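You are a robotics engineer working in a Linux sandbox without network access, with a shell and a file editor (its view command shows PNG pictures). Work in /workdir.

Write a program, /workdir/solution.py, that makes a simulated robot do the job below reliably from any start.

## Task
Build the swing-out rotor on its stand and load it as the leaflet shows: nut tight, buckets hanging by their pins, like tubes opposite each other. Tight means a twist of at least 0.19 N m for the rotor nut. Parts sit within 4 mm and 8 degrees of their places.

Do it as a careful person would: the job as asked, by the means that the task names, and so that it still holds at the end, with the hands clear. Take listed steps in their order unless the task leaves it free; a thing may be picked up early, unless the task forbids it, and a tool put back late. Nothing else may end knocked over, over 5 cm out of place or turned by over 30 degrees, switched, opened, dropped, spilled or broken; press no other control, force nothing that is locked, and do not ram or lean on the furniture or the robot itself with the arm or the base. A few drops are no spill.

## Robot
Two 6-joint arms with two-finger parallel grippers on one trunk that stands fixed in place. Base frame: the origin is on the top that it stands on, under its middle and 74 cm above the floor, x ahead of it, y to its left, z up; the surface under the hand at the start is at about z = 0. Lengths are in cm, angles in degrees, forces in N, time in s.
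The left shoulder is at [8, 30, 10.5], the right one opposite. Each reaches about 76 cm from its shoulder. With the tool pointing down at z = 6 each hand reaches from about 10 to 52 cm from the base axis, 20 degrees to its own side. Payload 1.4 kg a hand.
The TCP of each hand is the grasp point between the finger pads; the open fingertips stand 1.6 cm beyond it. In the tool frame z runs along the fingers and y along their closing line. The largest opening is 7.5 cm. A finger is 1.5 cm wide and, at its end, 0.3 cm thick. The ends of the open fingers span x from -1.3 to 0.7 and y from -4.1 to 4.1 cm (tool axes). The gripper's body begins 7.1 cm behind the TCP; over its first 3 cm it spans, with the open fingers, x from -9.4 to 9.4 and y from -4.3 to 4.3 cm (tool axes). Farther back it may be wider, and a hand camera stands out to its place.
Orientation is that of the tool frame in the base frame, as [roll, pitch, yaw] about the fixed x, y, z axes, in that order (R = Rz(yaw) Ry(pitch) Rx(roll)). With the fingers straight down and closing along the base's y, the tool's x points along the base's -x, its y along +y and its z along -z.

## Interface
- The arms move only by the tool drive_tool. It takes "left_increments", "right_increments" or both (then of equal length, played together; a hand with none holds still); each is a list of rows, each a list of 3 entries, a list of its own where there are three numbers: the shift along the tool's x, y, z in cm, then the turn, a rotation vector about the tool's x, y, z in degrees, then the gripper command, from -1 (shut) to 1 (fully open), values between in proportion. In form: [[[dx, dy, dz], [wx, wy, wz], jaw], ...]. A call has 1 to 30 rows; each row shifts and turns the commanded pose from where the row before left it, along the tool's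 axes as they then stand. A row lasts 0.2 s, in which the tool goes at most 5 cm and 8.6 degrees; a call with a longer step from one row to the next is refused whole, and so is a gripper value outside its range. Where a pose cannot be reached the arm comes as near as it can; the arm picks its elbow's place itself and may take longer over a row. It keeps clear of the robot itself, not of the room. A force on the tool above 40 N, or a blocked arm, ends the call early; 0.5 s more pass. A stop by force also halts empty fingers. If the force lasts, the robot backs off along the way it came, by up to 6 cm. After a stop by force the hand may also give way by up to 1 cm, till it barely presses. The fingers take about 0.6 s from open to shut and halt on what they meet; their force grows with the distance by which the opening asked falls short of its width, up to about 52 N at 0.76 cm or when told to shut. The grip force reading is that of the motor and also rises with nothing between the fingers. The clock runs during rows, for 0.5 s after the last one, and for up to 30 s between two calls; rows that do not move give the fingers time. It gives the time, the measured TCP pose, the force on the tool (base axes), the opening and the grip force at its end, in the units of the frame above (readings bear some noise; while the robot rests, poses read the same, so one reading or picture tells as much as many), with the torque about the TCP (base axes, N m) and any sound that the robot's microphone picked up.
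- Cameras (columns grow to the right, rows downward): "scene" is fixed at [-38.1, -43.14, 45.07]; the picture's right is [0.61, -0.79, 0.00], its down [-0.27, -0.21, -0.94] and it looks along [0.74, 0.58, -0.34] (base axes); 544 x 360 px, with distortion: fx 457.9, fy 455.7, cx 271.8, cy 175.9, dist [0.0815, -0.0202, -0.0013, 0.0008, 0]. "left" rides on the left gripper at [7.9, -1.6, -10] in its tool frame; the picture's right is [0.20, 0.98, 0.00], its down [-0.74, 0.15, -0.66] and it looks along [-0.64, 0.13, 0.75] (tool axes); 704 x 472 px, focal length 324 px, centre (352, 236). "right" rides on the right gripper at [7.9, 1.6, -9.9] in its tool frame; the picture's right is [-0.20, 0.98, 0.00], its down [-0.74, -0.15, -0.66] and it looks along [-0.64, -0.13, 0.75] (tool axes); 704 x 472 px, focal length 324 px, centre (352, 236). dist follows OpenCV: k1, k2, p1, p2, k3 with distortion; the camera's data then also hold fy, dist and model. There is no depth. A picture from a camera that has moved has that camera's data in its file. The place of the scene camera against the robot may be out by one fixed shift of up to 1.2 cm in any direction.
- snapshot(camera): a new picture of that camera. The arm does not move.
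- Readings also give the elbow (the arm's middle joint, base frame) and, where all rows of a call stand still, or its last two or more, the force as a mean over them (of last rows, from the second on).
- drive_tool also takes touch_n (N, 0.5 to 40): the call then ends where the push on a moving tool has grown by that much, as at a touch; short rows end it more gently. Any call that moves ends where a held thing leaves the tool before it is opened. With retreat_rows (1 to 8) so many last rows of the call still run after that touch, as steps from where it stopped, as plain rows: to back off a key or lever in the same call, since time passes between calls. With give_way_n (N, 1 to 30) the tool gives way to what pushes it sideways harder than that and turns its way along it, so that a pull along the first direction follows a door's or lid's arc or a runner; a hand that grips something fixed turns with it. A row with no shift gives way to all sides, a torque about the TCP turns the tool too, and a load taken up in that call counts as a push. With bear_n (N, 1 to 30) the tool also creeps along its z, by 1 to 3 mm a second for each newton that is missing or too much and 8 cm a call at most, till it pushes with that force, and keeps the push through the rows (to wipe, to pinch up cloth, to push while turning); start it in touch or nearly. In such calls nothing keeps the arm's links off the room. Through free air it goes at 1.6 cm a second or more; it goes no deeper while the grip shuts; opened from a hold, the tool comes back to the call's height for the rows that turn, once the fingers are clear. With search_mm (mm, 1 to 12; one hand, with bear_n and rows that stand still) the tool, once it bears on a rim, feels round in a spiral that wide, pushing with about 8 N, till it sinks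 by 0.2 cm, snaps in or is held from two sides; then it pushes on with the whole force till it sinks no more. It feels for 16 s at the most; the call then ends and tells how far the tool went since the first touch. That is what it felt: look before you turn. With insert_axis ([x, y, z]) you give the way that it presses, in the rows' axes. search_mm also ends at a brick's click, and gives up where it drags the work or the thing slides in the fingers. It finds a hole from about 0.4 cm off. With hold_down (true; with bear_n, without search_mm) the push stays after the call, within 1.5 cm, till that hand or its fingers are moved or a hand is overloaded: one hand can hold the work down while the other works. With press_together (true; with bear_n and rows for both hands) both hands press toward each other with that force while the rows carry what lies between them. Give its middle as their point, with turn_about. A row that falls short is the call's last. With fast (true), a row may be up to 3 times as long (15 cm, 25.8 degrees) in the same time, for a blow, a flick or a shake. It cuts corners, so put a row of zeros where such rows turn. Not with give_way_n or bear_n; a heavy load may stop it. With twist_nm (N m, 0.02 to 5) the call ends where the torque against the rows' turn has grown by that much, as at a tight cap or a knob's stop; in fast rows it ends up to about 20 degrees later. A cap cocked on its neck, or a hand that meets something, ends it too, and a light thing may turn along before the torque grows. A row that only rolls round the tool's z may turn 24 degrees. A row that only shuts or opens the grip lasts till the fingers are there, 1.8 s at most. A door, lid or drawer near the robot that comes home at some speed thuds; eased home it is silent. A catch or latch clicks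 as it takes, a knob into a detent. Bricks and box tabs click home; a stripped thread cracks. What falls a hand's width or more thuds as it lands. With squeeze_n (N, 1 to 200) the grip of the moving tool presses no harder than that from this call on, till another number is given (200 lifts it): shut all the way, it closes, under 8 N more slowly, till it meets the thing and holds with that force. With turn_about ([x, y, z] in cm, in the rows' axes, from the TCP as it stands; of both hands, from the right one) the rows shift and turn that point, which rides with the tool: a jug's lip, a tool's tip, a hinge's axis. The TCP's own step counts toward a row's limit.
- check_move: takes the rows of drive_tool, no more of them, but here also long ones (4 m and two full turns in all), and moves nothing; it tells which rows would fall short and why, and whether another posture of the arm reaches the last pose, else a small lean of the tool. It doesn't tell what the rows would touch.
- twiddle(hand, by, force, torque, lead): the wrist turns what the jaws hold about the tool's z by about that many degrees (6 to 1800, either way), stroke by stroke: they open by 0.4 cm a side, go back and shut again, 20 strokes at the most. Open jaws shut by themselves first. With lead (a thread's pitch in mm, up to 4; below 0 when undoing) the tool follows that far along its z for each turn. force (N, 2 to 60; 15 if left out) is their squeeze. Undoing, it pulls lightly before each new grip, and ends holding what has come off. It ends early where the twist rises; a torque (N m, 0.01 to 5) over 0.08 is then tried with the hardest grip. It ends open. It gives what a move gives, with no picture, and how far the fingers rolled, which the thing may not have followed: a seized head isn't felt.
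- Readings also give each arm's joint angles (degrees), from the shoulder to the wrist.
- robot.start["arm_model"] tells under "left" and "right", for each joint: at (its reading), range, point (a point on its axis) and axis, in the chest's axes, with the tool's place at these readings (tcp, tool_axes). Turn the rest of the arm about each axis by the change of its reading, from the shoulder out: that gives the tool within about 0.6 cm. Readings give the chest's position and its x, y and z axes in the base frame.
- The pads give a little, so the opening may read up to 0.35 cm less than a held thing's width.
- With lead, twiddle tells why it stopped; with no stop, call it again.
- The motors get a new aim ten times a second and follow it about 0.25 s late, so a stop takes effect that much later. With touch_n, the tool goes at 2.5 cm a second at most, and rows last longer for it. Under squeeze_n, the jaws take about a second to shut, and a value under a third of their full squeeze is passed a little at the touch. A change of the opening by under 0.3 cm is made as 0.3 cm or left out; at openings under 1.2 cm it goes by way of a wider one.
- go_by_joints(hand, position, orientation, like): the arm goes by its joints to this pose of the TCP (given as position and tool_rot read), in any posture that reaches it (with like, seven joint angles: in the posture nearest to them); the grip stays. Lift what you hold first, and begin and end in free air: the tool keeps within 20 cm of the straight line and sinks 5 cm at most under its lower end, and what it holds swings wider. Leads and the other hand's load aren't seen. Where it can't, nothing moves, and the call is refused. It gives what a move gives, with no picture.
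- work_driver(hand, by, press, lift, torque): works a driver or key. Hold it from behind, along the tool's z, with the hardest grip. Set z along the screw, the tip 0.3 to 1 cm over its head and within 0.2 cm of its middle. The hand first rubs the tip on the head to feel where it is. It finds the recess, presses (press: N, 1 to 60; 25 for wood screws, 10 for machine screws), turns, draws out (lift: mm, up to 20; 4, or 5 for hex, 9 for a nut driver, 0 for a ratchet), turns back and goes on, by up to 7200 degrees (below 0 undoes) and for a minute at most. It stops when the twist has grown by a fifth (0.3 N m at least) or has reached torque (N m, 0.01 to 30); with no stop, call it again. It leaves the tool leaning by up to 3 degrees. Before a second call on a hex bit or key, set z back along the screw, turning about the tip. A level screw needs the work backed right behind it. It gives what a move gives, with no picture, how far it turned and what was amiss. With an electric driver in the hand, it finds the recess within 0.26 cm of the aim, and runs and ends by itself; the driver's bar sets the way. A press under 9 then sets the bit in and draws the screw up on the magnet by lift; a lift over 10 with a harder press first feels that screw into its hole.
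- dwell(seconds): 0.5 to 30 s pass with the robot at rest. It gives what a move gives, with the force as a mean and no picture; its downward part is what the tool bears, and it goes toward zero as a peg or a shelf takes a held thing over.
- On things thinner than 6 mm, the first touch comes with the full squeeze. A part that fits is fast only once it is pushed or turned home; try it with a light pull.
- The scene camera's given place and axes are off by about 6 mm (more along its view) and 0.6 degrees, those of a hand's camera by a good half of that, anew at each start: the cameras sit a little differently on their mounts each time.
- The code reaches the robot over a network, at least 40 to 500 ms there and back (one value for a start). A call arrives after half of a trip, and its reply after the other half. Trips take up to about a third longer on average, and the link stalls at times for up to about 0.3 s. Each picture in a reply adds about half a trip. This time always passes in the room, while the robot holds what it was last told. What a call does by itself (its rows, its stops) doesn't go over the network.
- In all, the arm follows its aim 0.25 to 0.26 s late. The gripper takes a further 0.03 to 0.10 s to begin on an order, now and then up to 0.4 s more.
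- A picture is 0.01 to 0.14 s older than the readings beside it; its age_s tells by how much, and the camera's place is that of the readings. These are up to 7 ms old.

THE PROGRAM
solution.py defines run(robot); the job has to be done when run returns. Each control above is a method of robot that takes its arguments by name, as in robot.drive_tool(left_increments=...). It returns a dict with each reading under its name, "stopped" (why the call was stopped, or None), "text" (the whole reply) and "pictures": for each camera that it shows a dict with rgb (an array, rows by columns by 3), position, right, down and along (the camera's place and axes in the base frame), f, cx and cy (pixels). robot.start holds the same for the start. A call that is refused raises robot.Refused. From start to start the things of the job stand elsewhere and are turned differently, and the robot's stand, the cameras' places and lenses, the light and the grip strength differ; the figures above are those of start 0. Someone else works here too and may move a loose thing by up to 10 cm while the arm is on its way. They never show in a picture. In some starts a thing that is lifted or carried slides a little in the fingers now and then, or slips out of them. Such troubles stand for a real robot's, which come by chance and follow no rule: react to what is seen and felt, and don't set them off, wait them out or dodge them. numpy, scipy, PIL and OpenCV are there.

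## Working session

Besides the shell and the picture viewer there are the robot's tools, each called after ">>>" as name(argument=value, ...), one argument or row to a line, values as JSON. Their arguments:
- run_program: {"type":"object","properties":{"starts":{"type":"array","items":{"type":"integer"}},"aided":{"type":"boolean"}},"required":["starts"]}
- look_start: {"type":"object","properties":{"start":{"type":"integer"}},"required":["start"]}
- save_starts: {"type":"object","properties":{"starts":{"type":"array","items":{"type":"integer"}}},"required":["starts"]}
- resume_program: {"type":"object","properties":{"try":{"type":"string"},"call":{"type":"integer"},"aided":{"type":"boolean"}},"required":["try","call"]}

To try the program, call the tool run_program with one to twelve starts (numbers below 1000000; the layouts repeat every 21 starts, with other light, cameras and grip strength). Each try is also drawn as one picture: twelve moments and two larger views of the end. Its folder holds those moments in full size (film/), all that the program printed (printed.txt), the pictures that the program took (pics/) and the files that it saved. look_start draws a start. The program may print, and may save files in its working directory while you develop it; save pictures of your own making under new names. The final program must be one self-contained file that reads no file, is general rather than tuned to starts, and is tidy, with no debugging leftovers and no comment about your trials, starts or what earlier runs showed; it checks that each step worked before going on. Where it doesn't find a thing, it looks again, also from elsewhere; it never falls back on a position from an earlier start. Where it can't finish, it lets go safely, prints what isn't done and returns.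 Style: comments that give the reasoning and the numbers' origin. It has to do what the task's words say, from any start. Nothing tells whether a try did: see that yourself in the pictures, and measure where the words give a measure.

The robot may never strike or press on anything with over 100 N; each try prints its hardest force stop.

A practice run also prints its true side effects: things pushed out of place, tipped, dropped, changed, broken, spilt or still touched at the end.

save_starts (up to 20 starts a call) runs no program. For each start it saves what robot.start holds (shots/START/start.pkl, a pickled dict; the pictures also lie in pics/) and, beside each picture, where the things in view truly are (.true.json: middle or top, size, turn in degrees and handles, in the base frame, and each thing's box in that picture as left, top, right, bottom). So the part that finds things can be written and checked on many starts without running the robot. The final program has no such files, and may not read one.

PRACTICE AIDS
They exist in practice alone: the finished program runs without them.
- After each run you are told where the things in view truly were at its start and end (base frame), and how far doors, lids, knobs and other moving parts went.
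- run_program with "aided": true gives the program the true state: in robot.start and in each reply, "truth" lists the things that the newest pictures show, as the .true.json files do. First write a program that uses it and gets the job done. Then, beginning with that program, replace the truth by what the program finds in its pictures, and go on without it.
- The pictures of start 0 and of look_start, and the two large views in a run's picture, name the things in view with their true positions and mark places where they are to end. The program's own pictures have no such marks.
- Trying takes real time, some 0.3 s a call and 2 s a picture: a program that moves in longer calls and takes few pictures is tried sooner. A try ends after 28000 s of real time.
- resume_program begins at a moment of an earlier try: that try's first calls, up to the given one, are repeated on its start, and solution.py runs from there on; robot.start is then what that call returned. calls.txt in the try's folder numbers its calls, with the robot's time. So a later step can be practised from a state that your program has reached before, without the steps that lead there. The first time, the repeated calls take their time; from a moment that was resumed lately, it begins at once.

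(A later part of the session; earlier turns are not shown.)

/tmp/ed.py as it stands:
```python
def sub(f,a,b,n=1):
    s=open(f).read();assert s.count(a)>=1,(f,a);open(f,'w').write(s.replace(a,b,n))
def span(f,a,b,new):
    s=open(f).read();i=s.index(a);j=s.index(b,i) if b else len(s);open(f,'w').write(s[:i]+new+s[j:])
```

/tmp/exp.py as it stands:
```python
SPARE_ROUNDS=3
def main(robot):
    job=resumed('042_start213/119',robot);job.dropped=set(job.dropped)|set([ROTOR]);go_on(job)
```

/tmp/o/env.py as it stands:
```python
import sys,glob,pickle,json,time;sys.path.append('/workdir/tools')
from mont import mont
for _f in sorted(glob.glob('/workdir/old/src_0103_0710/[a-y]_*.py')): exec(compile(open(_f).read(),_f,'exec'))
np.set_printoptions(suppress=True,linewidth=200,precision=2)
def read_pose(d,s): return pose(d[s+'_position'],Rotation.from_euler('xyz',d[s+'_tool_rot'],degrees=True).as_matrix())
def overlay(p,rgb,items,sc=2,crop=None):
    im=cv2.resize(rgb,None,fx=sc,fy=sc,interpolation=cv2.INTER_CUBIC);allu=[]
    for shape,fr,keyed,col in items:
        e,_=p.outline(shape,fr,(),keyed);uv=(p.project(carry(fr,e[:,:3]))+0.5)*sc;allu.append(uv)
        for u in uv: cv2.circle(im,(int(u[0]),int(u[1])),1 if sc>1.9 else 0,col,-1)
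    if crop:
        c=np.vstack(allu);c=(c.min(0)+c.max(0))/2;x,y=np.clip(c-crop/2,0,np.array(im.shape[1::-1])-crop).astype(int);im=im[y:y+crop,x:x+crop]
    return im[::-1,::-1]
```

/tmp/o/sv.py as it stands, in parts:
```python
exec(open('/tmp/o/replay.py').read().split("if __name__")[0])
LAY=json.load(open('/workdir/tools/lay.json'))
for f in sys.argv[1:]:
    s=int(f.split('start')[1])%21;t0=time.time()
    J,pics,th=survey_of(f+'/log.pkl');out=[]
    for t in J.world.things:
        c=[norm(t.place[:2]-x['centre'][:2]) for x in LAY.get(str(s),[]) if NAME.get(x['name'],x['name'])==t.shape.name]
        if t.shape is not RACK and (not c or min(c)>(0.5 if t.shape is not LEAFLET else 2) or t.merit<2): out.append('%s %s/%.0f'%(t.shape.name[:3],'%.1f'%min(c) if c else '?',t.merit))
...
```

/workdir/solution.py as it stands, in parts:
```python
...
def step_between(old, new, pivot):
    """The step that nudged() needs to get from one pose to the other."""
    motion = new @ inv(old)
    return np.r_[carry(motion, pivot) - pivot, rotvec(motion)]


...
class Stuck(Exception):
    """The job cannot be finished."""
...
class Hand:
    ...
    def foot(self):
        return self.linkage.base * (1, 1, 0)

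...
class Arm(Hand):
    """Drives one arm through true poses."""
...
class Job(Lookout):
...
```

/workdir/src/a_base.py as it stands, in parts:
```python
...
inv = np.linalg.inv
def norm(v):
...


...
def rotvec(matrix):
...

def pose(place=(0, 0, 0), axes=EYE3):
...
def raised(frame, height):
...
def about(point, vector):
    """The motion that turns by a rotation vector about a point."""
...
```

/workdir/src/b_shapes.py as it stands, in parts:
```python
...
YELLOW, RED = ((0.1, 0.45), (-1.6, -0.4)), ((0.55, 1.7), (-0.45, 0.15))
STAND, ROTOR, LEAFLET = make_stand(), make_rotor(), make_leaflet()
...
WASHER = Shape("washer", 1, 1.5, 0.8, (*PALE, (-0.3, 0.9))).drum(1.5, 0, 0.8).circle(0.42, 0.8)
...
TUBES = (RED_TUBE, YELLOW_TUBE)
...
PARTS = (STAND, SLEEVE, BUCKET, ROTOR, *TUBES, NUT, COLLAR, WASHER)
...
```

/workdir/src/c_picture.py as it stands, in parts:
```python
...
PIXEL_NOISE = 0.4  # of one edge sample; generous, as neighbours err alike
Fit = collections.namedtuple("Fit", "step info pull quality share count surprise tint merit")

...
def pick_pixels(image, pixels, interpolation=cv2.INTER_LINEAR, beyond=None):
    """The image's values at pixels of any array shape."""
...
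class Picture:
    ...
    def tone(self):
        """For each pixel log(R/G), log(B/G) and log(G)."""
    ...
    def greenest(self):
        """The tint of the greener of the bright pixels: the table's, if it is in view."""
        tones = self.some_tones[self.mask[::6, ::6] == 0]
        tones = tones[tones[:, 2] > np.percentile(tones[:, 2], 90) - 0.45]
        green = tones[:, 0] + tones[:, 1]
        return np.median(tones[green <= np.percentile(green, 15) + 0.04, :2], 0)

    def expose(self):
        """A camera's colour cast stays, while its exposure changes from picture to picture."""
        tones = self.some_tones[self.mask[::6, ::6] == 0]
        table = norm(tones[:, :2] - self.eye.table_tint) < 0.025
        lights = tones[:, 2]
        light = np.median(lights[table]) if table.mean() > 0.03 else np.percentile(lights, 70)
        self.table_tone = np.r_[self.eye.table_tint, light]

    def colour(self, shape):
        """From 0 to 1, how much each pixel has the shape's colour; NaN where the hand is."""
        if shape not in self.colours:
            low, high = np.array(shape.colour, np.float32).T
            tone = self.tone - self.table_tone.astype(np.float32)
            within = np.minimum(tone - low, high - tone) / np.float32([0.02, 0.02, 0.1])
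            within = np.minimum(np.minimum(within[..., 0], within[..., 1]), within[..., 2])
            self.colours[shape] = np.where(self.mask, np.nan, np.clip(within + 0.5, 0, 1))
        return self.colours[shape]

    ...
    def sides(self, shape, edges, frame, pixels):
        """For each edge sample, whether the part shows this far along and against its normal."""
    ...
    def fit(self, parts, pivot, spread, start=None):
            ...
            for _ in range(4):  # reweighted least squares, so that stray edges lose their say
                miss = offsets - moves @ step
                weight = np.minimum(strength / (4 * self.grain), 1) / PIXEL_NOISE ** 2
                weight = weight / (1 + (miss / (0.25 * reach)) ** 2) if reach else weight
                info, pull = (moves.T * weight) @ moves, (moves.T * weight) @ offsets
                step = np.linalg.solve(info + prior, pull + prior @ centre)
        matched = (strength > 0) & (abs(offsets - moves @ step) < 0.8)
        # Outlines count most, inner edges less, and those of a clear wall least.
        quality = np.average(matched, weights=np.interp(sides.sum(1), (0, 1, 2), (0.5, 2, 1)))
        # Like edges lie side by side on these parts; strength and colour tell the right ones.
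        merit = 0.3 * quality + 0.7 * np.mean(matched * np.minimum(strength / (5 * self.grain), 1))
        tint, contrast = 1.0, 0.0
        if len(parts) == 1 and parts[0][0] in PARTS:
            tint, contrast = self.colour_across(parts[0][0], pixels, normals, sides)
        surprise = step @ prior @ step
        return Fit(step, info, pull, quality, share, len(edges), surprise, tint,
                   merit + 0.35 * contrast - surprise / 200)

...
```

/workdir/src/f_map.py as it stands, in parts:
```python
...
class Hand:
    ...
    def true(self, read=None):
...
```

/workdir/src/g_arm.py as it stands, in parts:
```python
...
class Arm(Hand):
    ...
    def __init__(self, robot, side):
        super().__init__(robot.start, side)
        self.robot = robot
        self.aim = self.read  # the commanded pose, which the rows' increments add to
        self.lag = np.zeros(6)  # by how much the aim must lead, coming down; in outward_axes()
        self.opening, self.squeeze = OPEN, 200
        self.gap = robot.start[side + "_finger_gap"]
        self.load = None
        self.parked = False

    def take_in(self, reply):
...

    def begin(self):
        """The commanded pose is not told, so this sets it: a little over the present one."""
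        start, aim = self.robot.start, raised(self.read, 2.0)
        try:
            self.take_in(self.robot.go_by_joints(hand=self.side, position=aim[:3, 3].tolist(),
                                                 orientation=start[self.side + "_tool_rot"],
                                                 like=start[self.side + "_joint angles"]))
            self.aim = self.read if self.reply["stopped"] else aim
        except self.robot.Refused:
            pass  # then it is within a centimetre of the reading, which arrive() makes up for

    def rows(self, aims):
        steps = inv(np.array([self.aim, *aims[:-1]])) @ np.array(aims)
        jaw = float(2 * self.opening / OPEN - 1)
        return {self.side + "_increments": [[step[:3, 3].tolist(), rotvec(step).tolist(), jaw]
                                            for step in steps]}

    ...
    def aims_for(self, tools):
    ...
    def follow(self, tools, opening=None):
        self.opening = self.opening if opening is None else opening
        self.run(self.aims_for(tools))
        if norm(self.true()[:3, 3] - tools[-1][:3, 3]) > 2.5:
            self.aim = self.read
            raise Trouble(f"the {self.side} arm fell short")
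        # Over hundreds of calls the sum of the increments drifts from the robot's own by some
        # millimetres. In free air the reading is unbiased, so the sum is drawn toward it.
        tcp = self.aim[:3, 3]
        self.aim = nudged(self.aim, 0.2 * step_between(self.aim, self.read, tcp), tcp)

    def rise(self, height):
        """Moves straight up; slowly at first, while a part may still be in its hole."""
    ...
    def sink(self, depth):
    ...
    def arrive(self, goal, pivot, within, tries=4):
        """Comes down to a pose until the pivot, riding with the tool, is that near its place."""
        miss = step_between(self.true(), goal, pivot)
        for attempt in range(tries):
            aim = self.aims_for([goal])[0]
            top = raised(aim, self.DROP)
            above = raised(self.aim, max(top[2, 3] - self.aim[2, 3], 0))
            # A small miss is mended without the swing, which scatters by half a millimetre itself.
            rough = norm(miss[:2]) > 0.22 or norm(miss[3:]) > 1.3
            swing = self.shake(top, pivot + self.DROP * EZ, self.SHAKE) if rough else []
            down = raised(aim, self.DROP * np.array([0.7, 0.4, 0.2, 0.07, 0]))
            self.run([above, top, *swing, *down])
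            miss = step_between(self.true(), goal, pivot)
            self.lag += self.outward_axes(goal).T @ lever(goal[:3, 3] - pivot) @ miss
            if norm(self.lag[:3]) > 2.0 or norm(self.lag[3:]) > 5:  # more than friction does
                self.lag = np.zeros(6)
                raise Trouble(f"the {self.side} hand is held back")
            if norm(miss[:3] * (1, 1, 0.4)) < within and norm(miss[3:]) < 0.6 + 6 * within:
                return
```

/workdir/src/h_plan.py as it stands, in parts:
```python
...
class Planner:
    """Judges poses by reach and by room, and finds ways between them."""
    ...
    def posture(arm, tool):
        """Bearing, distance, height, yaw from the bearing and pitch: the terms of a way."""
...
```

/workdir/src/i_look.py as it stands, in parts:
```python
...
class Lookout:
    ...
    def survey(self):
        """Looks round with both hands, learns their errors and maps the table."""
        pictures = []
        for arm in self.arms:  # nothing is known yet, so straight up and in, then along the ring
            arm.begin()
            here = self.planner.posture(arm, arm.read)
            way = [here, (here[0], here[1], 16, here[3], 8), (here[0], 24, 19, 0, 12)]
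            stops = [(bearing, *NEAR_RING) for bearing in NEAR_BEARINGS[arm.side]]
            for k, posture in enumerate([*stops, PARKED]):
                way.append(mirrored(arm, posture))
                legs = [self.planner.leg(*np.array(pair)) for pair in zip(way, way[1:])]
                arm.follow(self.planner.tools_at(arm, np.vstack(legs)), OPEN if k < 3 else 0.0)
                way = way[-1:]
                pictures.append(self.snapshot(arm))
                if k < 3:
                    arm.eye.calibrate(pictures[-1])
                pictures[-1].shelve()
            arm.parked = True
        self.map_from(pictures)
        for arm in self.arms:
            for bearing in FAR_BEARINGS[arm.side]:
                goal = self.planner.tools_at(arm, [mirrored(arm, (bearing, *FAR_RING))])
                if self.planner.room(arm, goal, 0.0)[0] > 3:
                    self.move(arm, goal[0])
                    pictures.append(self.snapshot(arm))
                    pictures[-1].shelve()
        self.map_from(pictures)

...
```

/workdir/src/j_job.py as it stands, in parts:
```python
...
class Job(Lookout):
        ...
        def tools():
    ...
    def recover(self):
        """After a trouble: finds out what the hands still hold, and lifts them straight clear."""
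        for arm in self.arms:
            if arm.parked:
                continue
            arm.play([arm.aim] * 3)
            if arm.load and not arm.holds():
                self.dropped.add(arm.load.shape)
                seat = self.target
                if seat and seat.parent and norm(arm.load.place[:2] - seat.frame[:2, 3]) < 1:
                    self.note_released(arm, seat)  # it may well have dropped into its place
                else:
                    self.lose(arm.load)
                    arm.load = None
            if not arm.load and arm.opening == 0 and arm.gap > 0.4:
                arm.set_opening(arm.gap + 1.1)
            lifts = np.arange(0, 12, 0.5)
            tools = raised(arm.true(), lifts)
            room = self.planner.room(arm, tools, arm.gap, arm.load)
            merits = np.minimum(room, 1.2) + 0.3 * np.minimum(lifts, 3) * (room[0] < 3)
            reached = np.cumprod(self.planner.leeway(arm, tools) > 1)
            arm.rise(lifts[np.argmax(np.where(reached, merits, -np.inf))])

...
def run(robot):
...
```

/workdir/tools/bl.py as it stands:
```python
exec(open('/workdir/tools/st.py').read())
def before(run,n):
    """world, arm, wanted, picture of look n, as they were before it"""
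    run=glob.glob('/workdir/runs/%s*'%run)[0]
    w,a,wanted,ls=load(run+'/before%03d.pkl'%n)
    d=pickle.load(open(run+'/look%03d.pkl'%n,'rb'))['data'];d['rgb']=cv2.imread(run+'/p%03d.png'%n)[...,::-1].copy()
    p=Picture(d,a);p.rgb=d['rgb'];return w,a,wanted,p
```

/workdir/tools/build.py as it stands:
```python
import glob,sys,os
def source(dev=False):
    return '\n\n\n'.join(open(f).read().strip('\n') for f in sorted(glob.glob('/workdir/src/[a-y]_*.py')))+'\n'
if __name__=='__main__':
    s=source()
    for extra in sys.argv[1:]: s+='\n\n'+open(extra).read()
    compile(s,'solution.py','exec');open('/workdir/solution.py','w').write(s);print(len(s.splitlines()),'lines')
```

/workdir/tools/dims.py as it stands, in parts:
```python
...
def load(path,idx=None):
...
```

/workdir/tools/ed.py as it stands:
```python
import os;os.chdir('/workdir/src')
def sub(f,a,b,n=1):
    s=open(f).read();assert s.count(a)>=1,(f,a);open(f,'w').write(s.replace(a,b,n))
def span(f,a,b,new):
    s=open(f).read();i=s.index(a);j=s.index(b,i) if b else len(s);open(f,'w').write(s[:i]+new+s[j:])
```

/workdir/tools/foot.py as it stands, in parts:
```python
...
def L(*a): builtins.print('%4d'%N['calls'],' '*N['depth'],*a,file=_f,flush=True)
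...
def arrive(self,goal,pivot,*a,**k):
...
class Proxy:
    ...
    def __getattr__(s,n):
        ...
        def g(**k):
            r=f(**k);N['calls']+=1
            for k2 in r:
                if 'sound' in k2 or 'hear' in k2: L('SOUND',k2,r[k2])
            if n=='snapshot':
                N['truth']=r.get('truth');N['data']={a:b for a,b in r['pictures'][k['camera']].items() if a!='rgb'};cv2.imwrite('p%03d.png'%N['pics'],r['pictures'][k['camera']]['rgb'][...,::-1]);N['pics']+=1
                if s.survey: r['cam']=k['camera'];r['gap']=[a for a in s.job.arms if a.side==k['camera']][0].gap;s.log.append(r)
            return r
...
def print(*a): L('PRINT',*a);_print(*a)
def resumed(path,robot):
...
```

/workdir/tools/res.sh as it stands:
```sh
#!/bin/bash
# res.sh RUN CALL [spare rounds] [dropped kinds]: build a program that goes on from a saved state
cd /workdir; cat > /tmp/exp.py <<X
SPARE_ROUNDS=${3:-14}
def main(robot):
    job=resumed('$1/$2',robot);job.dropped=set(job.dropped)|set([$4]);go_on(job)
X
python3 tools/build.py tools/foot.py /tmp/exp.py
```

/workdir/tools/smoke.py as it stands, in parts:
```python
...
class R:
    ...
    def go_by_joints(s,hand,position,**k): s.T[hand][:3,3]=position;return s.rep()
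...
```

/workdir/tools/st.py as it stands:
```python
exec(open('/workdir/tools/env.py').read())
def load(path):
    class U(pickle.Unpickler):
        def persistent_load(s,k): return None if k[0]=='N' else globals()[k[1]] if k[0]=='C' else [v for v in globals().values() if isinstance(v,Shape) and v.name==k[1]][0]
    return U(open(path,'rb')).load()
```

View /workdir/pics/show.png

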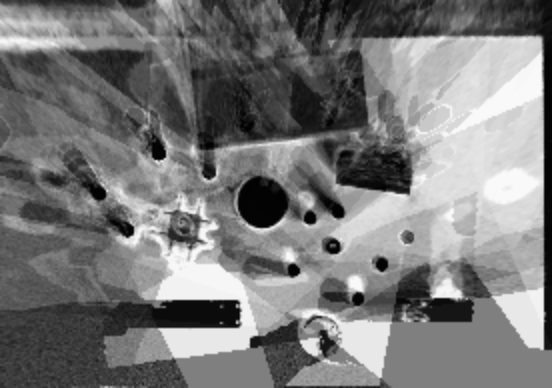

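```bash
cd /workdir && cp -r src old/src_v2 && cat > /tmp/e8.py <<'X'
exec(open('/workdir/tools/ed.py').read())
sub('c_picture.py','''Fit = collections''','''GLARE = math.log(245)  # a pixel this light is overexposed: the table and all pale things look alike
Fit = collections''')
sub('c_picture.py','''        table = norm(tones[:, :2] - self.eye.table_tint) < 0.025
        lights = tones[:, 2]
''','''        lights = tones[:, 2]
        table = (norm(tones[:, :2] - self.eye.table_tint) < 0.025) | (lights > GLARE)
''')
sub('c_picture.py','''            self.colours[shape] = np.where(self.mask, np.nan, np.clip(within + 0.5, 0, 1))
''','''            unknown = (self.mask > 0) | (shape not in PARTS and self.tone[..., 2] > GLARE)
            self.colours[shape] = np.where(unknown, np.nan, np.clip(within + 0.5, 0, 1))
''')
sub('c_picture.py','''colour; NaN where the hand is."""''','''colour; NaN where it cannot be told."""''')
sub('c_picture.py','''        quality = np.average(matched, weights=np.interp(sides.sum(1), (0, 1, 2), (0.5, 2, 1)))
''','''        weights = np.interp(sides.sum(1), (0, 1, 2), (0.5, 2, 1))
        if any(shape in (ROTOR, WASHER, *TUBES) for shape, *_ in parts):  # glare wipes out theirs
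            weights[~matched & (pick_pixels(self.tone, pixels)[:, 2] > GLARE)] *= 0.3
        quality = np.average(matched, weights=weights)
''')
sub('c_picture.py','''        tones = self.some_tones[self.mask[::6, ::6] == 0]
        tones = tones[tones[:, 2] > np.percentile''','''        tones = self.some_tones[(self.mask[::6, ::6] == 0) & (self.some_tones[..., 2] < GLARE)]
        tones = tones[tones[:, 2] > np.percentile''')
X
python3 /tmp/e8.py; sed -n 211,232p src/b_shapes.py; grep -l "log.pkl" tools/*.py; cat tools/sv.py 2>/dev/null | head -30
```

```text
YELLOW, RED = ((0.1, 0.45), (-1.6, -0.4)), ((0.55, 1.7), (-0.45, 0.15))
STAND, ROTOR, LEAFLET = make_stand(), make_rotor(), make_leaflet()
BUCKET, SLEEVE = make_bucket(), make_sleeve()
COLLAR = Shape("collar", 1, 1.7, 1.2, (*YELLOW, (-1.5, 0.1))).drum(1.7, 0, 1.2).circle(1.12, 1.2)
COLLAR.probes([(1.4, 1.2), (1.4, 0.7)], 1.7, 1.7)
WASHER = Shape("washer", 1, 1.5, 0.8, (*PALE, (-0.3, 0.9))).drum(1.5, 0, 0.8).circle(0.42, 0.8)
WASHER.probes([(1.1, 0.8), (0.8, 0.8)], 1.5, 1.5)
NUT = Shape("nut", 1, 1.6, 1.8, (*RED, (-2.4, -0.7))).drum(1.56, 0.6, 1.8).circle(0.39, 1.8)
NUT.solid(1.0, 0, 0.6).probes([(1.1, 1.8), (1.1, 0.9)], 1.6, 1.6, bottom=0.3)
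RED_TUBE = make_tube("red tube", 6.2, (*RED, (-1.8, -0.3)),
                     ((0.2, 1.7), (-0.25, 0.2), (-1.8, -0.3)))
YELLOW_TUBE = make_tube("yellow tube", 9.2, (*YELLOW, (-0.7, 0.7)),
                        ((0.1, 0.45), (-1.6, -0.22), (-0.7, 0.7)))
TUBES = (RED_TUBE, YELLOW_TUBE)
TABLE = Shape("table", 1, 0.0, 0.0, ((-0.04, 0.022), (-0.045, 0.035), (-0.7, 0.5)))
RACK = Shape("rack", 1, 9.5, 7.0).box((-9, -3.1, 0), (9, 3.1, 7))
PARTS = (STAND, SLEEVE, BUCKET, ROTOR, *TUBES, NUT, COLLAR, WASHER)

# How each part is held: its width there, the lowest height on it that the fingertips may reach
# (clear of the table, the rotor's plate, the fork or the bucket's rim), and the squeeze in N.
tools/alllay.py
tools/dims.py
tools/fing.py
tools/foot.py
tools/replay.py
tools/smoke.py
tools/sv.py
tools/t_cal.py
tools/t_map.py
tools/t_plan.py
exec(open('/workdir/tools/replay.py').read().split("if __name__")[0])
LAY=json.load(open('/workdir/tools/lay.json'))
for f in sys.argv[1:]:
    s=int(f.split('start')[1])%21;t0=time.time()
    J,pics,th=survey_of(f+'/log.pkl');out=[]
    for t in J.world.things:
        c=[norm(t.place[:2]-x['centre'][:2]) for x in LAY.get(str(s),[]) if NAME.get(x['name'],x['name'])==t.shape.name]
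        if t.shape is not RACK and (not c or min(c)>(0.5 if t.shape is not LEAFLET else 2) or t.merit<2): out.append('%s %s/%.0f'%(t.shape.name[:3],'%.1f'%min(c) if c else '?',t.merit))
    print(f[-11:],len(pics),', '.join(out),'missing',[s.name for s in J.missing()],'leaf'*(not J.world.of(LEAFLET)),'%.0fs'%(time.time()-t0),flush=True)
```

```bash
cd /workdir && cat > /tmp/e9.py <<'X'
exec(open('/workdir/tools/ed.py').read())
sub('b_shapes.py','''YELLOW, RED = ((0.1, 0.45), (-1.6, -0.4)), ((0.55, 1.7), (-0.45, 0.15))
''','''BRASS, RED = ((0.1, 0.45), (-1.6, -0.4)), ((0.55, 1.7), (-0.45, 0.15))
YELLOW = ((-0.02, 0.45), (-1.6, -0.4))  # when overexposed, it has as much green as red
''')
sub('b_shapes.py','''1.7, 1.2, (*YELLOW,''','''1.7, 1.2, (*BRASS,''')
X
python3 /tmp/e9.py; export OMP_NUM_THREADS=1; (python3 tools/sv.py runs/044_start217 runs/044_start218 runs/044_start220 > /tmp/a.txt 2>&1 &  python3 tools/sv.py $(ls -d runs/*start115 | head -1) runs/044_start216 runs/044_start219 > /tmp/b.txt 2>&1; wait); cat /tmp/a.txt /tmp/b.txt | cut -c1-330; sed -n 30,60p tools/fullrep.py
```

```text
44_start217 21 lea 7.5/11, sta 0.7/8, sle 0.9/10, buc 0.7/7, sle 0.8/5, sle 1.0/8, sle 1.1/5, nut 1.2/5, buc 0.6/6, yel 1.1/7, yel 1.2/6, was 1.3/6, col 1.0/4, red 1.6/4, red 1.5/3 missing []  31s
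44_start218 20 lea 33.9/4, col 0.5/6, sle 1.0/5, sle 0.8/6, buc 0.6/5, yel 0.7/7, nut 0.9/2, buc 0.8/7, buc 0.7/5, red 0.8/5, red 0.8/6, was 1.0/3 missing []  29s
44_start220 21 lea 3.9/6, sta 0.9/10, sle 0.9/9, buc 1.6/7, buc 1.2/10, rot 1.1/7, yel 1.1/6, yel 1.0/5, was 0.8/7, buc 1.6/7, buc 1.3/5, sle 1.2/6, red 1.2/4, col 0.6/5, nut 9.1/5, red 1.2/2 missing []  30s
35_start115 21 lea 3.5/7, sle 0.6/9, buc 0.7/7, yel 0.8/5, yel 0.8/6, buc 0.8/6, sle 0.9/6, sle 0.7/4, red 0.9/4, col 0.5/5, nut 9.0/5, sle 0.6/3, red 0.8/3 missing []  29s
44_start216 21 lea 7.1/6, rot 0.7/8, was 0.6/9, sta 7.6/10, sle 0.5/4, buc 0.9/6, buc 0.7/6, buc 0.8/5, buc 0.9/5, red 0.6/2, red 0.6/3 missing []  29s
44_start219 21 lea 2.2/3, red 0.7/8, sle 0.5/5, yel 0.6/8, nut 0.7/6, sle 0.9/4, red 0.7/7, sle 0.9/4 missing []  30s
            for t in w.things:
                m=mine.get(t.slot.start);reset=not w.cover[t.slot,:27].any()
                if m and m.shape is t.shape and key(m.parent)==key(t.parent) and not reset and m.turn_known==t.turn_known: t.local=m.local;keep+=range(t.slot.start,t.slot.stop)
                else: fresh.append(t)
            c=np.zeros_like(w.cover);c[np.ix_(keep,keep)]=W.cover[np.ix_(keep,keep)]
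            for t in fresh: c[t.slot,t.slot]=w.cover[t.slot,t.slot]+(0 if t.parent else resting(t.shape,t.frame,.3))
            w.cover=c
            if wanted and isinstance(wanted[0].parent,Hand): w.loosen(wanted[0],0.001*slacks_of(wanted[0])[0]+spread(0.01,0.1))
            if wanted and wanted[0].shape is NUT and wanted[0].checked: w.loosen(wanted[0],spread((0.01,0.01,0.07),0.2))
        J=Lookout.__new__(Lookout);J.world=W=w;J.last_seen={};J.snapshot=lambda arm:p;J.missing=lambda:[];NOTES.clear()
        r=J.look(a,*wanted);unseen+=bool(wanted) and not r[0]
        for ts,f,jump,res in NOTES:
            if len(ts)==1 and ts[0] in wanted: S[ts[0].shape.name[:3]].append((f.quality,min(f.surprise,60),jump))
        st=w.of(STAND)[0];stand.append(st.place)
        offs+=[(norm((carry(t.local,t.shape.landmark)-carry(t.seat.local,t.shape.landmark))[:2]),t.shape.name[:3]) for t in wanted[:1] if t.seat]
        if V: print(n,'%.2f'%offs[-1][0] if offs else '',r,st.place.round(2),'%.1f'%tilt_of(st.frame),*['%s%s q%.2f x%.0f'%('*'*j,ts[0].shape.name[:3],f.quality,f.surprise) for ts,f,j,_ in NOTES if len(ts)==1 and ts[0] in wanted])
    al=np.vstack(list(S.values()))
    print(name,'q%.3f x%.1f j%d unseen %d drift %.2f off %.3f max %.2f%s %.0fs |'%(*al.mean(0)[:2],al[:,2].sum(),unseen,norm(np.ptp(stand[3:],axis=0)),np.mean([o[0] for o in offs]),*max(offs),time.process_time()-t0),*['%s %.0f/%d'%(k,np.mean(v,0)[1],np.sum(v,0)[2]) for k,v in S.items()],flush=True)
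for a in A:
    if a[0]=='0': replay(a)
```

```bash
cd /workdir && for r in runs/*; do s=${r##*start}; if [ $((s%21)) = 8 ] && [ -f $r/dev.txt ]; then echo $r $(grep -o "leaflet\[[^]]*\]/[0-9-]*y[0-9-]*" $r/dev.txt | head -1); fi; done; python3 -c "
import json;print([x for x in json.load(open('tools/lay.json'))['8'] if x['name']=='leaflet'])"; f(){ grep -v "arrive\|state saved\|search (" runs/044_start$1/dev.txt | grep -B$3 -A$4 -m${5:-1} "PRINT $2" | cut -c1-190; echo ....; }; f 218 "the arm does not" 5 26;  (python3 tools/fullrep.py 044_start217 & python3 tools/fullrep.py src=old/src_v2 044_start217; wait)
```

```text
runs/029_start50
runs/030_start50 leaflet[63.6 -0.7 -0. ]/4y-129
runs/034_start92 leaflet[63.5 -1.8 -0.1]/7y-130
runs/044_start218 leaflet[63. -1. -0.1]/4y-130
[{'name': 'leaflet', 'centre': [84.6, 25.1, 0], 'yaw': -90}]
 181  let_go L seat(stand [39.2 22.1 10.4]) ->  
 181  plan nut[ 0.4 10.8 -0. ] seat(stand [39.2 22.1 12. ]) -> (3.01,L,(28,4),seat(stand [39.2 22.1 12. ])) 
 184   look#59 l T nut q0.96 s1.00 x3
 186   look#60 l T nut q0.91 s1.00 x1
 187  pick L nut[ 0.4 10.8 -0. ] (28,4) !! the arm does not get down to the nut
 187  PRINT the arm does not get down to the nut
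 189  recover ->  
 189  plan nut[ 0.4 10.8 -0. ] seat(stand [39.2 22.1 12. ]) -> (2.66,L,(9,4),seat(stand [39.2 22.1 12. ])) 
 192   look#61 l T nut q0.92 s1.00 x2 | sle q0.46 s1.00 x5
 194   look#62 l T nut q0.94 s1.00 x5 | sle q0.14 s1.00 x4
 198   look#63 l T nut q0.89 s1.00 x4 | sle q0.06 s0.66 x1
 199   shut gap 3.12
 200  pick L nut[ 0.8 11.6  9.1] (9,4) -> True gap 3.12 posture [-106.   19.   11.   86.   10.]
 201   bring L seat(stand [39.2 22.1 12. ]) !! the left arm fell short
 201  insert L seat(stand [39.2 22.1 12. ]) !! the left arm fell short
 201  PRINT the left arm fell short
 203  recover ->  
 204   bring L seat(stand [39.2 22.1 12. ]) !! the left arm fell short
 204  insert L seat(stand [39.2 22.1 12. ]) !! the left arm fell short
 204  PRINT the left arm fell short
 206  recover ->  
 208     look#64 l TT sta q0.73 s0.23 x1 | nut q0.90 s0.57 x4
 208    sight ->  rel [0.09 0.66 1.61] tilt 6.5 twist -0.0 F [-0.5, 0.1, -1.0]
 210     look#65 l TT sta q0.76 s0.25 x1 | nut q0.91 s0.58 x1
 210    sight ->  rel [-0.05  0.14  1.57] tilt 5.2 twist -0.0 F [2.6, -1.2, 0.1]
 210   bring -> seat(stand [39.2 22.1 12.1]) posture [-13.  34.  15.  -5.   6.]
 215    look#66 l TT sta q0.83 s0.20 x1 | nut q0.93 s0.58 x0
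 215   sight ->  rel [0.11 0.02 0.92] tilt 0.4 twist 0.0 F [2.7, 0.0, 1.9]
 218    look#67 l TT sta q0.78 s0.21 x0 | nut q0.91 s0.58 x0
 218   sight ->  rel [-0.02  0.02  0.69] tilt 0.1 twist 0.0 F [2.3, -0.8, 0.8]
 219   lower -> True rel [-0.   -0.02  0.01] tilt 0.2 twist -0.0 F [4.0, -1.1, 4.0]
 220   lower -> True rel [-0.   -0.02  0.01] tilt 0.2 twist -0.0 F [3.1, -0.9, 3.4]
....
044_start217 q0.834 x7.0 j60 unseen 4 drift 0.61 off 0.078 max 0.82was 180s | sta 4/2 col 8/1 rot 10/6 was 8/6 nut 4/4 buc 7/11 sle 8/17 yel 6/3 red 8/10
044_start217 q0.804 x6.7 j60 unseen 16 drift 0.45 off 0.051 max 0.18buc 191s | sta 5/0 col 8/2 rot 7/7 was 7/6 nut 4/4 buc 8/12 sle 8/17 yel 5/2 red 7/10
```

```bash
cd /workdir && cat > /tmp/t5.py <<'X'
exec(open('/workdir/tools/st.py').read())
for n in (203,206):
    J=load('/workdir/runs/044_start218/state%04d.pkl'%n);a=J.arms[0]
    print(n,Planner.posture(a,a.true()).round(1),a.true()[:3,3],a.lag,a.reply['left_joint angles'],a.errors[:6]);print(a.reply['text'][:300])
X
python3 /tmp/t5.py; sed -n 198,208p runs/044_start218/calls.txt; grep -n "^ 19[0-9]\|^ 20[0-6]" runs/044_start218/dev.txt | grep "arrive\|STOP"; python3 tools/fullrep.py -v 044_start217 | awk '$2>0.2 && $2<5' | cut -c1-200 | head; grep "PRINT rig" runs/044_start217/dev.txt | head -2; grep -A12 "PRINT the washer has sl" runs/044_start217/dev.txt | cut -c1-150
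```

```text
203 [-16.4  33.9  14.3  -1.9   3. ] [38.51 20.46 14.29] [-0.11 -0.02 -0.26  2.94  3.83  0.01] [14.5, 26.1, 0.0, 68.4, 84.4, 85.1, -8.9] [-0.56  0.32 -0.18 -1.   -1.46 -5.84]
time_s: 459.6
left_position: [39.34, 20.6, 14.14]
left_tool_rot: [-175.3, 1.9, 156.6]
left_contact_force: [-4.0, -3.5, -2.5]
left_ft_torque: [-0.11, 0.09, 0.04]
left_finger_gap: 3.12
left_grip_force: 16.6
left_joint angles: [14.5, 26.1, 0.0, 68.4, 84.4, 85.1, -8.9]
left_elbow: [19.2, 26.6, 34.21]
ri
206 [-8.5 34.9 17.4 -9.2  7.7] [40.53 24.85 17.38] [-0.11 -0.02 -0.26  2.94  3.83  0.01] [13.7, 23.9, 0.0, 64.3, 85.0, 99.4, -10.6] [-0.56  0.32 -0.18 -1.   -1.46 -5.84]
time_s: 464.0
left_position: [41.33, 25.04, 17.36]
left_tool_rot: [169.5, 4.9, 155.8]
left_contact_force: [-2.0, 0.3, -2.5]
left_ft_torque: [0.02, -0.07, 0.05]
left_finger_gap: 3.12
left_grip_force: 17.3
left_joint angles: [13.7, 23.9, 0.0, 64.3, 85.0, 99.4, -10.6]
left_elbow: [18.4, 27.01, 34.6]
ri
198 445.4 s snapshot
199 447.9 s drive_tool
200 451.1 s drive_tool
201 457.0 s drive_tool
202 458.2 s drive_tool
203 459.6 s drive_tool
204 461.2 s drive_tool
205 462.4 s drive_tool
206 464.0 s drive_tool
207 465.2 s drive_tool
208 465.3 s snapshot
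143: 197   arrive z1.9 [-0.2 -0.4 -3.5] [-0.8  0.9  0.1] rot 2.9
74 0.82 [True, True] [33.81 14.23  0.09] 0.1 sta q0.83 x7 *was q0.64 x7
75 0.21 [True] [33.81 14.23  0.09] 0.1 *was q0.54 x7
 165   PRINT rig: lets go of washer at [ 23.6 -21.3   5.1]
 541   PRINT rig: lets go of bucket at [40.9 27.2  9.5]
 166  PRINT the washer has slipped out of the fingers
 168  recover ->  
 168  === state saved
 168  search (stand) -> True 
 170   look#65 l  
 174   look#66 r   +washer[ 25.2 -21.8   0. ]
 174  search (washer) -> True 
 174  plan washer[ 25.2 -21.8   0. ] seat(stand [33.8 14.2 10.5]) -> (3.92,L,(34,6),seat(stand [33.8 14.2 10.5])) 
 178   look#67 l T was q0.73 s1.00 x10 | *was q0.78 s1.00 x0
 180   look#68 l T was q0.80 s1.00 x10
 182   arrive z1.8 [-0.5  0.2  0.3] rot 0.3
 183   look#69 l T was q0.81 s1.00 x9 | *was q0.86 s1.00 x2
 184   shut gap 2.9
```

```bash
cd /workdir && python3 - <<'X'
s=open('/workdir/tools/foot.py').read()
s=s.replace("""            for k2 in r:
""","""            odd=[l for l in r.get('text','').split('\\n') if l.strip() and not l.startswith(('time_s','left_','right_','chest'))]
            if odd and n=='drive_tool': L('TEXT',odd)
            for k2 in r:
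""")
open('/workdir/tools/foot.py','w').write(s)
X
bash tools/res.sh 044_start218 189 3; cat >> solution.py <<'X'
def tighten(self): raise Stuck('enough')
Job.tighten=tighten
_p5=Arm.play
def play(self,aims):
    r=_p5(self,aims);L('play',len(aims),step_between(self.read,self.aim,self.aim[:3,3]).round(1),self.read[:3,3].round(1),self.reply[self.side+'_joint angles'],self.reply[self.side+'_contact_force']);return r
Arm.play=play
X
```

```text
2759 lines
```

>>> resume_program(
  try="044_start218",
  call=189,
)

```text
start 218: the program ran to its end; ended at 497 s after 35 calls; force stops 0; side effects: none; picture: runs/045_start218/film.png
truly, at the start (base frame, cm): rotor stand middle [39.4, 22.1, 6.3], turned -140.0 degrees; collar middle [22.1, 15.6, 0.6], turned 163.0 degrees; rotor middle [46.8, 39.1, 1.3], turned -145.0 degrees; thick washer middle [42.2, -17.7, 0.4], turned -105.0 degrees; swing bucket middle [40.2, 62.9, 4.0], turned 57.0 degrees; tube sleeve middle [36.5, 5.9, 4.3], turned 54.0 degrees; yellow tube middle [32.2, -1.1, 6.6], turned -131.0 degrees; tube sleeve middle [8.1, -8.5, 4.3], turned -101.0 degrees; red tube middle [23.7, -11.1, 6.6], turned -131.0 degrees; swing bucket middle [70.6, 30.2, 4.0], turned 143.0 degrees; tube sleeve middle [16.7, -1.4, 4.3], turned 23.0 degrees; yellow tube middle [29.4, -4.4, 6.6], turned -131.0 degrees; swing bucket middle [59.5, 21.8, 4.0], turned -64.0 degrees; red tube middle [26.5, -7.7, 6.6], turned -131.0 degrees; rotor nut middle [1.0, 10.3, 0.9], turned 167.0 degrees; tube holder middle [28.0, -6.1, 3.5], turned -131.0 degrees
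truly, at the end (base frame, cm): rotor stand middle [39.4, 22.1, 6.3], turned -140.0 degrees; rotor middle [39.4, 22.1, 9.1], turned -138.0 degrees; thick washer middle [39.5, 22.1, 10.8], turned -3.0 degrees; swing bucket middle [40.2, 62.9, 4.0], turned 57.0 degrees; tube sleeve middle [36.5, 5.9, 4.3], turned 54.0 degrees; yellow tube middle [32.2, -1.1, 6.6], turned -131.0 degrees; swing bucket middle [58.2, 54.8, 4.0], turned -131.0 degrees; tube sleeve middle [8.1, -8.5, 4.3], turned -101.0 degrees; red tube middle [23.7, -11.1, 6.6], turned -131.0 degrees; swing bucket middle [70.6, 30.2, 4.0], turned 143.0 degrees; tube sleeve middle [16.7, -1.4, 4.3], turned 23.0 degrees; yellow tube middle [29.4, -4.4, 6.6], turned -131.0 degrees; swing bucket middle [59.5, 21.8, 4.0], turned -64.0 degrees; red tube middle [26.5, -7.7, 6.6], turned -131.0 degrees; rotor nut middle [39.4, 22.1, 12.9], turned -120.0 degrees
the left arm was stopped: out of reach
Stuck enough
```

```bash
cd /workdir && cut -c1-260 runs/045_start218/dev.txt | head -44
```

```text
 189  === state saved
 189  search (stand) -> True 
 189  search (nut) -> True 
 189  plan nut[ 0.4 10.8 -0. ] seat(stand [39.2 22.1 12. ]) -> (2.66,L,(9,4),seat(stand [39.2 22.1 12. ])) 
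 190   TEXT ["left joints allow a turn about the tool's z of: [50.0, -40.0]"]
 191   TEXT ["left joints allow a turn about the tool's z of: [40.0, -40.0]"]
 191   play 34 [-0.  -0.2 -0.2 -0.4  0.5  1.2] [ 2.  10.7 12.4] [100.3, -15.8, 0.0, 117.2, 76.4, 102.7, 74.0] [-1.3, -1.6, 1.4]
 192   look#0 l T nut q0.95 s1.00 x2 | sle q0.44 s1.00 x6
 193   TEXT ["left joints allow a turn about the tool's z of: [10.0, -40.0]"]
 193   play 3 [-0.   0.2 -0.2  0.5  0.3  0.8] [ 2.  10.3  5.4] [100.0, -14.0, 0.0, 131.9, 59.3, 102.6, 74.4] [-1.9, 0.2, 1.4]
 194   look#1 l T nut q0.94 s1.00 x5 | sle q0.15 s1.00 x3
 196   TEXT ["left joints allow a turn about the tool's z of: [0.0, -40.0]"]
 196   play 8 [-0.1  0.  -0.1  0.1  0.1 -0.1] [ 2.1 10.4  2.5] [99.5, -11.8, 0.0, 137.1, 52.3, 102.2, 74.6] [-1.0, 0.2, 1.2]
 197   TEXT ["left hand out of reach, approached as far as the arm can: row 4 (row 4: the arm would meet the robot's body; short by 0.4 cm and 0.0 degrees)", "left joints allow a turn about the tool's z of: [0.0, -40.0]"]
 197   STOP out of reach [0.05, -0.02, -0.06] [1.0, 1.7, -0.4] gap 4.75 ["left hand out of reach, approached as far as the arm can: row 4 (row 4: the arm would meet the robot's body; short by 0.4 cm and 0.0 degrees)"]
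 197   play 8 [-0. -0.  0. -0. -0. -0.] [ 2.1 10.8  2.9] [99.8, -11.7, 0.0, 136.0, 54.7, 102.3, 74.6] [1.0, 1.7, -0.4]
 197   arrive z1.9 [-2.  -0.2 -2.3] rot 1.0
 197  pick L nut[ 0.4 10.8 -0. ] (9,4) !! the left arm was stopped: out of reach
 197  PRINT the left arm was stopped: out of reach
 198   TEXT ["left joints allow a turn about the tool's z of: [0.0, -40.0]"]
 198   play 3 [-0. -0.  0. -0. -0. -0.] [ 2.1 10.8  2.9] [99.8, -11.7, 0.0, 136.0, 54.7, 102.3, 74.6] [1.4, 2.5, -1.0]
 199   TEXT ["left joints allow a turn about the tool's z of: [10.0, -40.0]"]
 199   play 5 [ 0.   0.   0.3 -0.4  0.1  0.1] [ 2.1 10.8  5.7] [99.8, -13.2, 0.0, 130.7, 61.9, 102.3, 74.5] [1.8, -0.2, -1.1]
 199  recover ->  
 199  === state saved
 199  search (stand) -> True 
 199  search (nut) -> True 
 199  plan nut[ 0.4 10.8 -0. ] seat(stand [39.2 22.1 12. ]) -> (2.56,L,(3,8),seat(stand [39.2 22.1 12. ])) 
 200   TEXT ["left joints allow a turn about the tool's z of: [160.0, -100.0]"]
 200   play 15 [ 0.3  0.1 -0.2  0.4 -0.1 -0.3] [ 2.1 10.4 12.1] [112.7, -38.0, 0.0, 134.7, 52.1, 109.5, 22.7] [-2.1, 0.4, 1.3]
 201   look#2 l T nut q0.99 s0.78 x5
 202   TEXT ["left joints allow a turn about the tool's z of: [10.0, -100.0]"]
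 202   play 3 [ 0.   0.3 -0.4  1.  -0.3 -0.2] [ 2.2 10.1  5.4] [111.7, -38.1, 0.0, 150.4, 35.3, 109.0, 21.7] [0.7, 0.4, 2.4]
 203   look#3 l T nut q0.97 s1.00 x5
 205   TEXT ["left joints allow a turn about the tool's z of: [10.0, -80.0]"]
 205   play 22 [ 0.1  0.3 -0.4  0.5 -0.2  0.2] [ 2.  10.1  2.5] [112.4, -35.1, 0.0, 155.9, 27.4, 109.2, 22.0] [-0.5, -0.2, 1.4]
 206   TEXT ["left joints allow a turn about the tool's z of: [10.0, -80.0]"]
 206   play 22 [ 0.3  0.3 -0.3  0.2 -0.4  0.3] [ 2.1 10.4  2.3] [112.3, -35.1, 0.0, 156.1, 27.8, 109.0, 22.1] [-0.6, 0.7, 1.3]
 206   arrive z1.9 [ 2.5  2.4 -2.1] [ 1.6 -0.3  0.2] rot 0.5
 207   look#4 l T nut q0.93 s1.00 x7
 208   TEXT ["left joints allow a turn about the tool's z of: [10.0, -90.0]"]
 208   play 3 [ 0.3  0.3 -0.2  0.3 -0.4  0.4] [ 2.1 10.4  2.2] [112.5, -35.1, 0.0, 156.4, 27.5, 109.1, 22.1] [-0.2, -1.4, 0.9]
 208   shut gap 3.1
 209   TEXT ["left joints allow a turn about the tool's z of: [160.0, -100.0]"]
```

```bash
cd /workdir && sed -i "s/('time_s','left_','right_','chest')/('time_s','left_','right_','chest','left joints allow','right joints allow')/" tools/foot.py && cat > /tmp/t6.py <<'X'
exec(open('/workdir/tools/st.py').read())
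rows=[]
for f in sorted(glob.glob('/workdir/runs/0[34][459]*/state*.pkl')):
    try: J=load(f)
    except Exception as e: continue
    for a in J.arms:
        if a.parked: continue
        s=step_between(a.read,a.aim,a.aim[:3,3]);rows.append((norm(s[:3]),norm(s[3:]),norm(a.lag[:3]),norm(a.lag[3:]),f[14:],a.side[0],Planner.posture(a,a.true()).round()))
A=np.array([r[:4] for r in rows]);print(len(A));print(np.percentile(A,[50,90,99,100],axis=0))
for k in (0,1,3):
    for r in sorted(rows,key=lambda r:-r[k])[:7]: print(np.array(r[:4]),*r[4:])
    print()
X
python3 /tmp/t6.py
```

```text
794
[[0.37 0.56 0.31 0.64]
 [0.72 1.05 0.61 1.18]
 [1.04 1.69 0.86 1.72]
 [1.88 2.61 0.99 4.83]]
[1.88 2.02 0.61 0.68] 039_start212/state0793.pkl r [ 17.  60.   3. -17.  40.]
[1.41 1.36 0.3  0.24] 044_start220/state0204.pkl l [-67.  43.   6.  -6.  11.]
[1.26 0.67 0.29 0.09] 044_start220/state0911.pkl r [-9. 51.  9. -2. 42.]
[1.18 2.61 0.29 4.83] 044_start218/state0203.pkl l [-16.  34.  14.  -2.   3.]
[1.17 1.38 0.25 0.51] 044_start218/state0138.pkl r [84. 39.  2.  6. 22.]
[1.16 0.96 0.62 0.87] 039_start214/state0123.pkl r [67. 46. 10.  4. 25.]
[1.13 1.46 0.9  0.83] 035_start114/state0572.pkl l [ 14.  53.   5. -36.  41.]

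[1.18 2.61 0.29 4.83] 044_start218/state0203.pkl l [-16.  34.  14.  -2.   3.]
[0.91 2.23 0.   0.  ] 034_start98/state0180.pkl l [-8. 27. 16.  4. -1.]
[0.99 2.19 0.   0.  ] 034_start98/state0140.pkl l [-8. 27. 16.  4. -1.]
[0.87 2.15 0.28 0.43] 039_start213/state0095.pkl l [-26.  29.  19. -16.   1.]
[1.88 2.02 0.61 0.68] 039_start212/state0793.pkl r [ 17.  60.   3. -17.  40.]
[0.51 1.74 0.38 1.32] 044_start217/state0495.pkl l [-30.  32.  16.  52.   7.]
[0.36 1.71 0.55 0.5 ] 035_start114/state0430.pkl l [-20.  36.  16. -45.  12.]

[1.18 2.61 0.29 4.83] 044_start218/state0203.pkl l [-16.  34.  14.  -2.   3.]
[0.26 0.64 0.29 4.83] 044_start218/state0206.pkl l [-8. 35. 17. -9.  8.]
[0.65 0.84 0.73 1.96] 035_start114/state0110.pkl l [-20.  36.  13.  24.  12.]
[0.34 0.61 0.8  1.95] 035_start116/state0118.pkl l [-25.  35.  14.  10.   8.]
[0.78 0.57 0.79 1.83] 039_start202/state0112.pkl l [-30.  36.  14. -24.  14.]
[0.87 1.17 0.55 1.77] 035_start116/state0075.pkl l [-25.  35.  10.  -3.   7.]
[0.26 0.61 0.78 1.74] 044_start216/state0120.pkl l [-34.  35.  13.   1.  13.]
```

```bash
cd /workdir && cat > /tmp/e10.py <<'X'
exec(open('/workdir/tools/ed.py').read())
span('g_arm.py','    def begin(self):','    def rows(self','''    def reset_aim(self):
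        """The commanded pose is not told, so this sets it: to where the arm is."""
        position, orientation, joints = (self.reply[f"{self.side}_{name}"]
                                         for name in ("position", "tool_rot", "joint angles"))
        self.aim, self.lag = self.read, np.zeros(6)
        with contextlib.suppress(self.robot.Refused):  # then arrive() makes up for the rest
            self.take_in(self.robot.go_by_joints(hand=self.side, position=position,
                                                 orientation=orientation, like=joints))

''')
sub('g_arm.py','''        self.gap = robot.start[side + "_finger_gap"]
''','''        self.take_in(robot.start)
''')
sub('g_arm.py','''        self.opening = self.opening if opening is None else opening
        self.run(self.aims_for(tools))
        if norm(self.true()[:3, 3] - tools[-1][:3, 3]) > 2.5:
            self.aim = self.read
''','''        """Goes through these poses in free air."""
        # Near its body the robot trims rows without a word, which would skew all later ones.
        if norm(rotvec(self.aim @ inv(self.read))) > 1.7:
            self.reset_aim()
        self.opening = self.opening if opening is None else opening
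        self.run(self.aims_for(tools))
        if norm(self.true()[:3, 3] - tools[-1][:3, 3]) > 2.5:
''')
sub('g_arm.py','''norm(self.lag[3:]) > 5:  # more than friction does
                self.lag = np.zeros(6)
''','''norm(self.lag[3:]) > 3.5:  # more than friction does
''')
sub('i_look.py','arm.begin()','arm.reset_aim()')
sub('j_job.py','''            arm.play([arm.aim] * 3)
''','''            arm.reset_aim()
            arm.play([arm.aim] * 3)
''')
X
python3 /tmp/e10.py; cat >> tools/foot.py <<'X'
_ra=Arm.reset_aim
def reset_aim(self):
    s=step_between(self.read,self.aim,self.aim[:3,3]);r=self.reply;_ra(self)
    L('reset_aim',s.round(1),'then',step_between(self.read,self.aim,self.aim[:3,3]).round(1),'REFUSED' if r is self.reply else self.reply['stopped'],'gap',self.gap)
Arm.reset_aim=reset_aim
X
cat > /tmp/exp.py <<'X'
def main(robot):
    job=resumed('044_start218/206',robot);a=job.arms[0]
    def show(w): L(w,a.reply['time_s'],a.read[:3,3].round(2),step_between(a.read,a.aim,a.aim[:3,3]).round(2),a.gap,a.reply['left_grip_force'],[l for l in a.reply['text'].split('\n') if not l.startswith(('time_s','left','right','chest'))])
    show('start');a.reset_aim();show('reset');a.play([a.aim]*3);show('held')
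    a.aim=about(a.aim[:3,3],np.array([0,5.,0]))@raised(a.aim,1.5);a.reset_aim();show('reset2')
    a.rise(4);show('rose');a.run([pose((-15,5,0))@a.aim]);show('moved');a.run([pose((15,-5,0))@a.aim]);show('back')
    a.reset_aim();show('reset');a.run([pose((-15,5,0))@a.aim]);show('moved')
    b=job.arms[1];b.reset_aim()
    # pressed on the table
    t=pose((25,22,2.2),a.true()[:3,:3]);a.follow([raised(t,10),t]);a.sink(1.5);show('pressed');a.reset_aim();show('reset');a.rise(5);show('rose')
X
python3 tools/build.py tools/foot.py /tmp/exp.py
```

```text
2772 lines
```

>>> resume_program(
  try="044_start218",
  call=206,
)

```text
start 218: the program ran to its end; ended at 468 s after 4 calls; force stops 0; side effects: ro nut is still touched; picture: runs/046_start218/film.png
truly, at the start (base frame, cm): rotor stand middle [39.4, 22.1, 6.3], turned -140.0 degrees; collar middle [22.1, 15.6, 0.6], turned 163.0 degrees; rotor middle [46.8, 39.1, 1.3], turned -145.0 degrees; thick washer middle [42.2, -17.7, 0.4], turned -105.0 degrees; swing bucket middle [40.2, 62.9, 4.0], turned 57.0 degrees; tube sleeve middle [36.5, 5.9, 4.3], turned 54.0 degrees; yellow tube middle [32.2, -1.1, 6.6], turned -131.0 degrees; tube sleeve middle [8.1, -8.5, 4.3], turned -101.0 degrees; red tube middle [23.7, -11.1, 6.6], turned -131.0 degrees; swing bucket middle [70.6, 30.2, 4.0], turned 143.0 degrees; tube sleeve middle [16.7, -1.4, 4.3], turned 23.0 degrees; yellow tube middle [29.4, -4.4, 6.6], turned -131.0 degrees; swing bucket middle [59.5, 21.8, 4.0], turned -64.0 degrees; red tube middle [26.5, -7.7, 6.6], turned -131.0 degrees; rotor nut middle [1.0, 10.3, 0.9], turned 167.0 degrees; tube holder middle [28.0, -6.1, 3.5], turned -131.0 degrees
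truly, at the end (base frame, cm): rotor stand middle [39.4, 22.1, 6.3], turned -140.0 degrees; rotor middle [39.4, 22.1, 9.1], turned -138.0 degrees; thick washer middle [39.5, 22.2, 10.8], turned -2.0 degrees; swing bucket middle [40.2, 62.9, 4.0], turned 57.0 degrees; tube sleeve middle [36.5, 5.9, 4.3], turned 54.0 degrees; yellow tube middle [32.2, -1.1, 6.6], turned -131.0 degrees; tube sleeve middle [8.1, -8.5, 4.3], turned -101.0 degrees; red tube middle [23.7, -11.1, 6.6], turned -131.0 degrees; swing bucket middle [70.6, 30.2, 4.0], turned 143.0 degrees; tube sleeve middle [16.7, -1.4, 4.3], turned 23.0 degrees; yellow tube middle [29.4, -4.4, 6.6], turned -131.0 degrees; swing bucket middle [59.5, 21.8, 4.0], turned -64.0 degrees; red tube middle [26.5, -7.7, 6.6], turned -131.0 degrees; rotor nut middle [40.8, 24.8, 17.6], turned 170.0 degrees; leaflet middle [63.4, -0.2, 13.3], turned -128.0 degrees; tube holder middle [28.0, -6.1, 3.5], turned -131.0 degrees
EXC Trouble('the left arm was stopped: out of reach')
```

```bash
cd /workdir && cut -c1-260 runs/046_start218/dev.txt | head -44
```

```text
 206  start 464.0 [41.33 25.04 17.36] [ 0.18 -0.19  0.03  0.11  0.5   0.39] 3.12 17.3 []
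 207  reset_aim [ 0.2 -0.2  0.   0.1  0.5  0.4] then [-0.   0.1  0.   0.  -0.   0. ] None gap 3.12
 207  reset 464.8 [41.33 24.97 17.34] [-0.    0.07  0.02  0.   -0.    0.  ] 3.12 17.0 []
 208  held 466.0 [41.33 24.97 17.34] [-0.    0.07  0.02  0.   -0.    0.  ] 3.12 17.0 []
 209  reset_aim [ 0.3  0.1  1.5 -0.   5.   0. ] then [-0.   0.   0.  -0.  -0.   0.1] None gap 3.12
 209  reset2 466.8 [41.33 24.95 17.34] [-0.    0.02  0.   -0.   -0.    0.1 ] 3.12 17.0 []
 210  TEXT ['left hand out of reach, approached as far as the arm can: row 3 (row 3: joint 4 at its end (1 is at the shoulder); short by 1.0 cm and 0.0 degrees)']
 210  STOP out of reach [-0.01, -0.01, -0.04] [-3.8, 0.7, -2.8] gap 3.12 ['left hand out of reach, approached as far as the arm can: row 3 (row 3: joint 4 at its end (1 is at the shoulder); short by 1.0 cm and 0.0 degrees)']
 210  the left arm was stopped: out of reach
 210  PRINT EXC Trouble('the left arm was stopped: out of reach')
 210  cpu 0 pics 0
```

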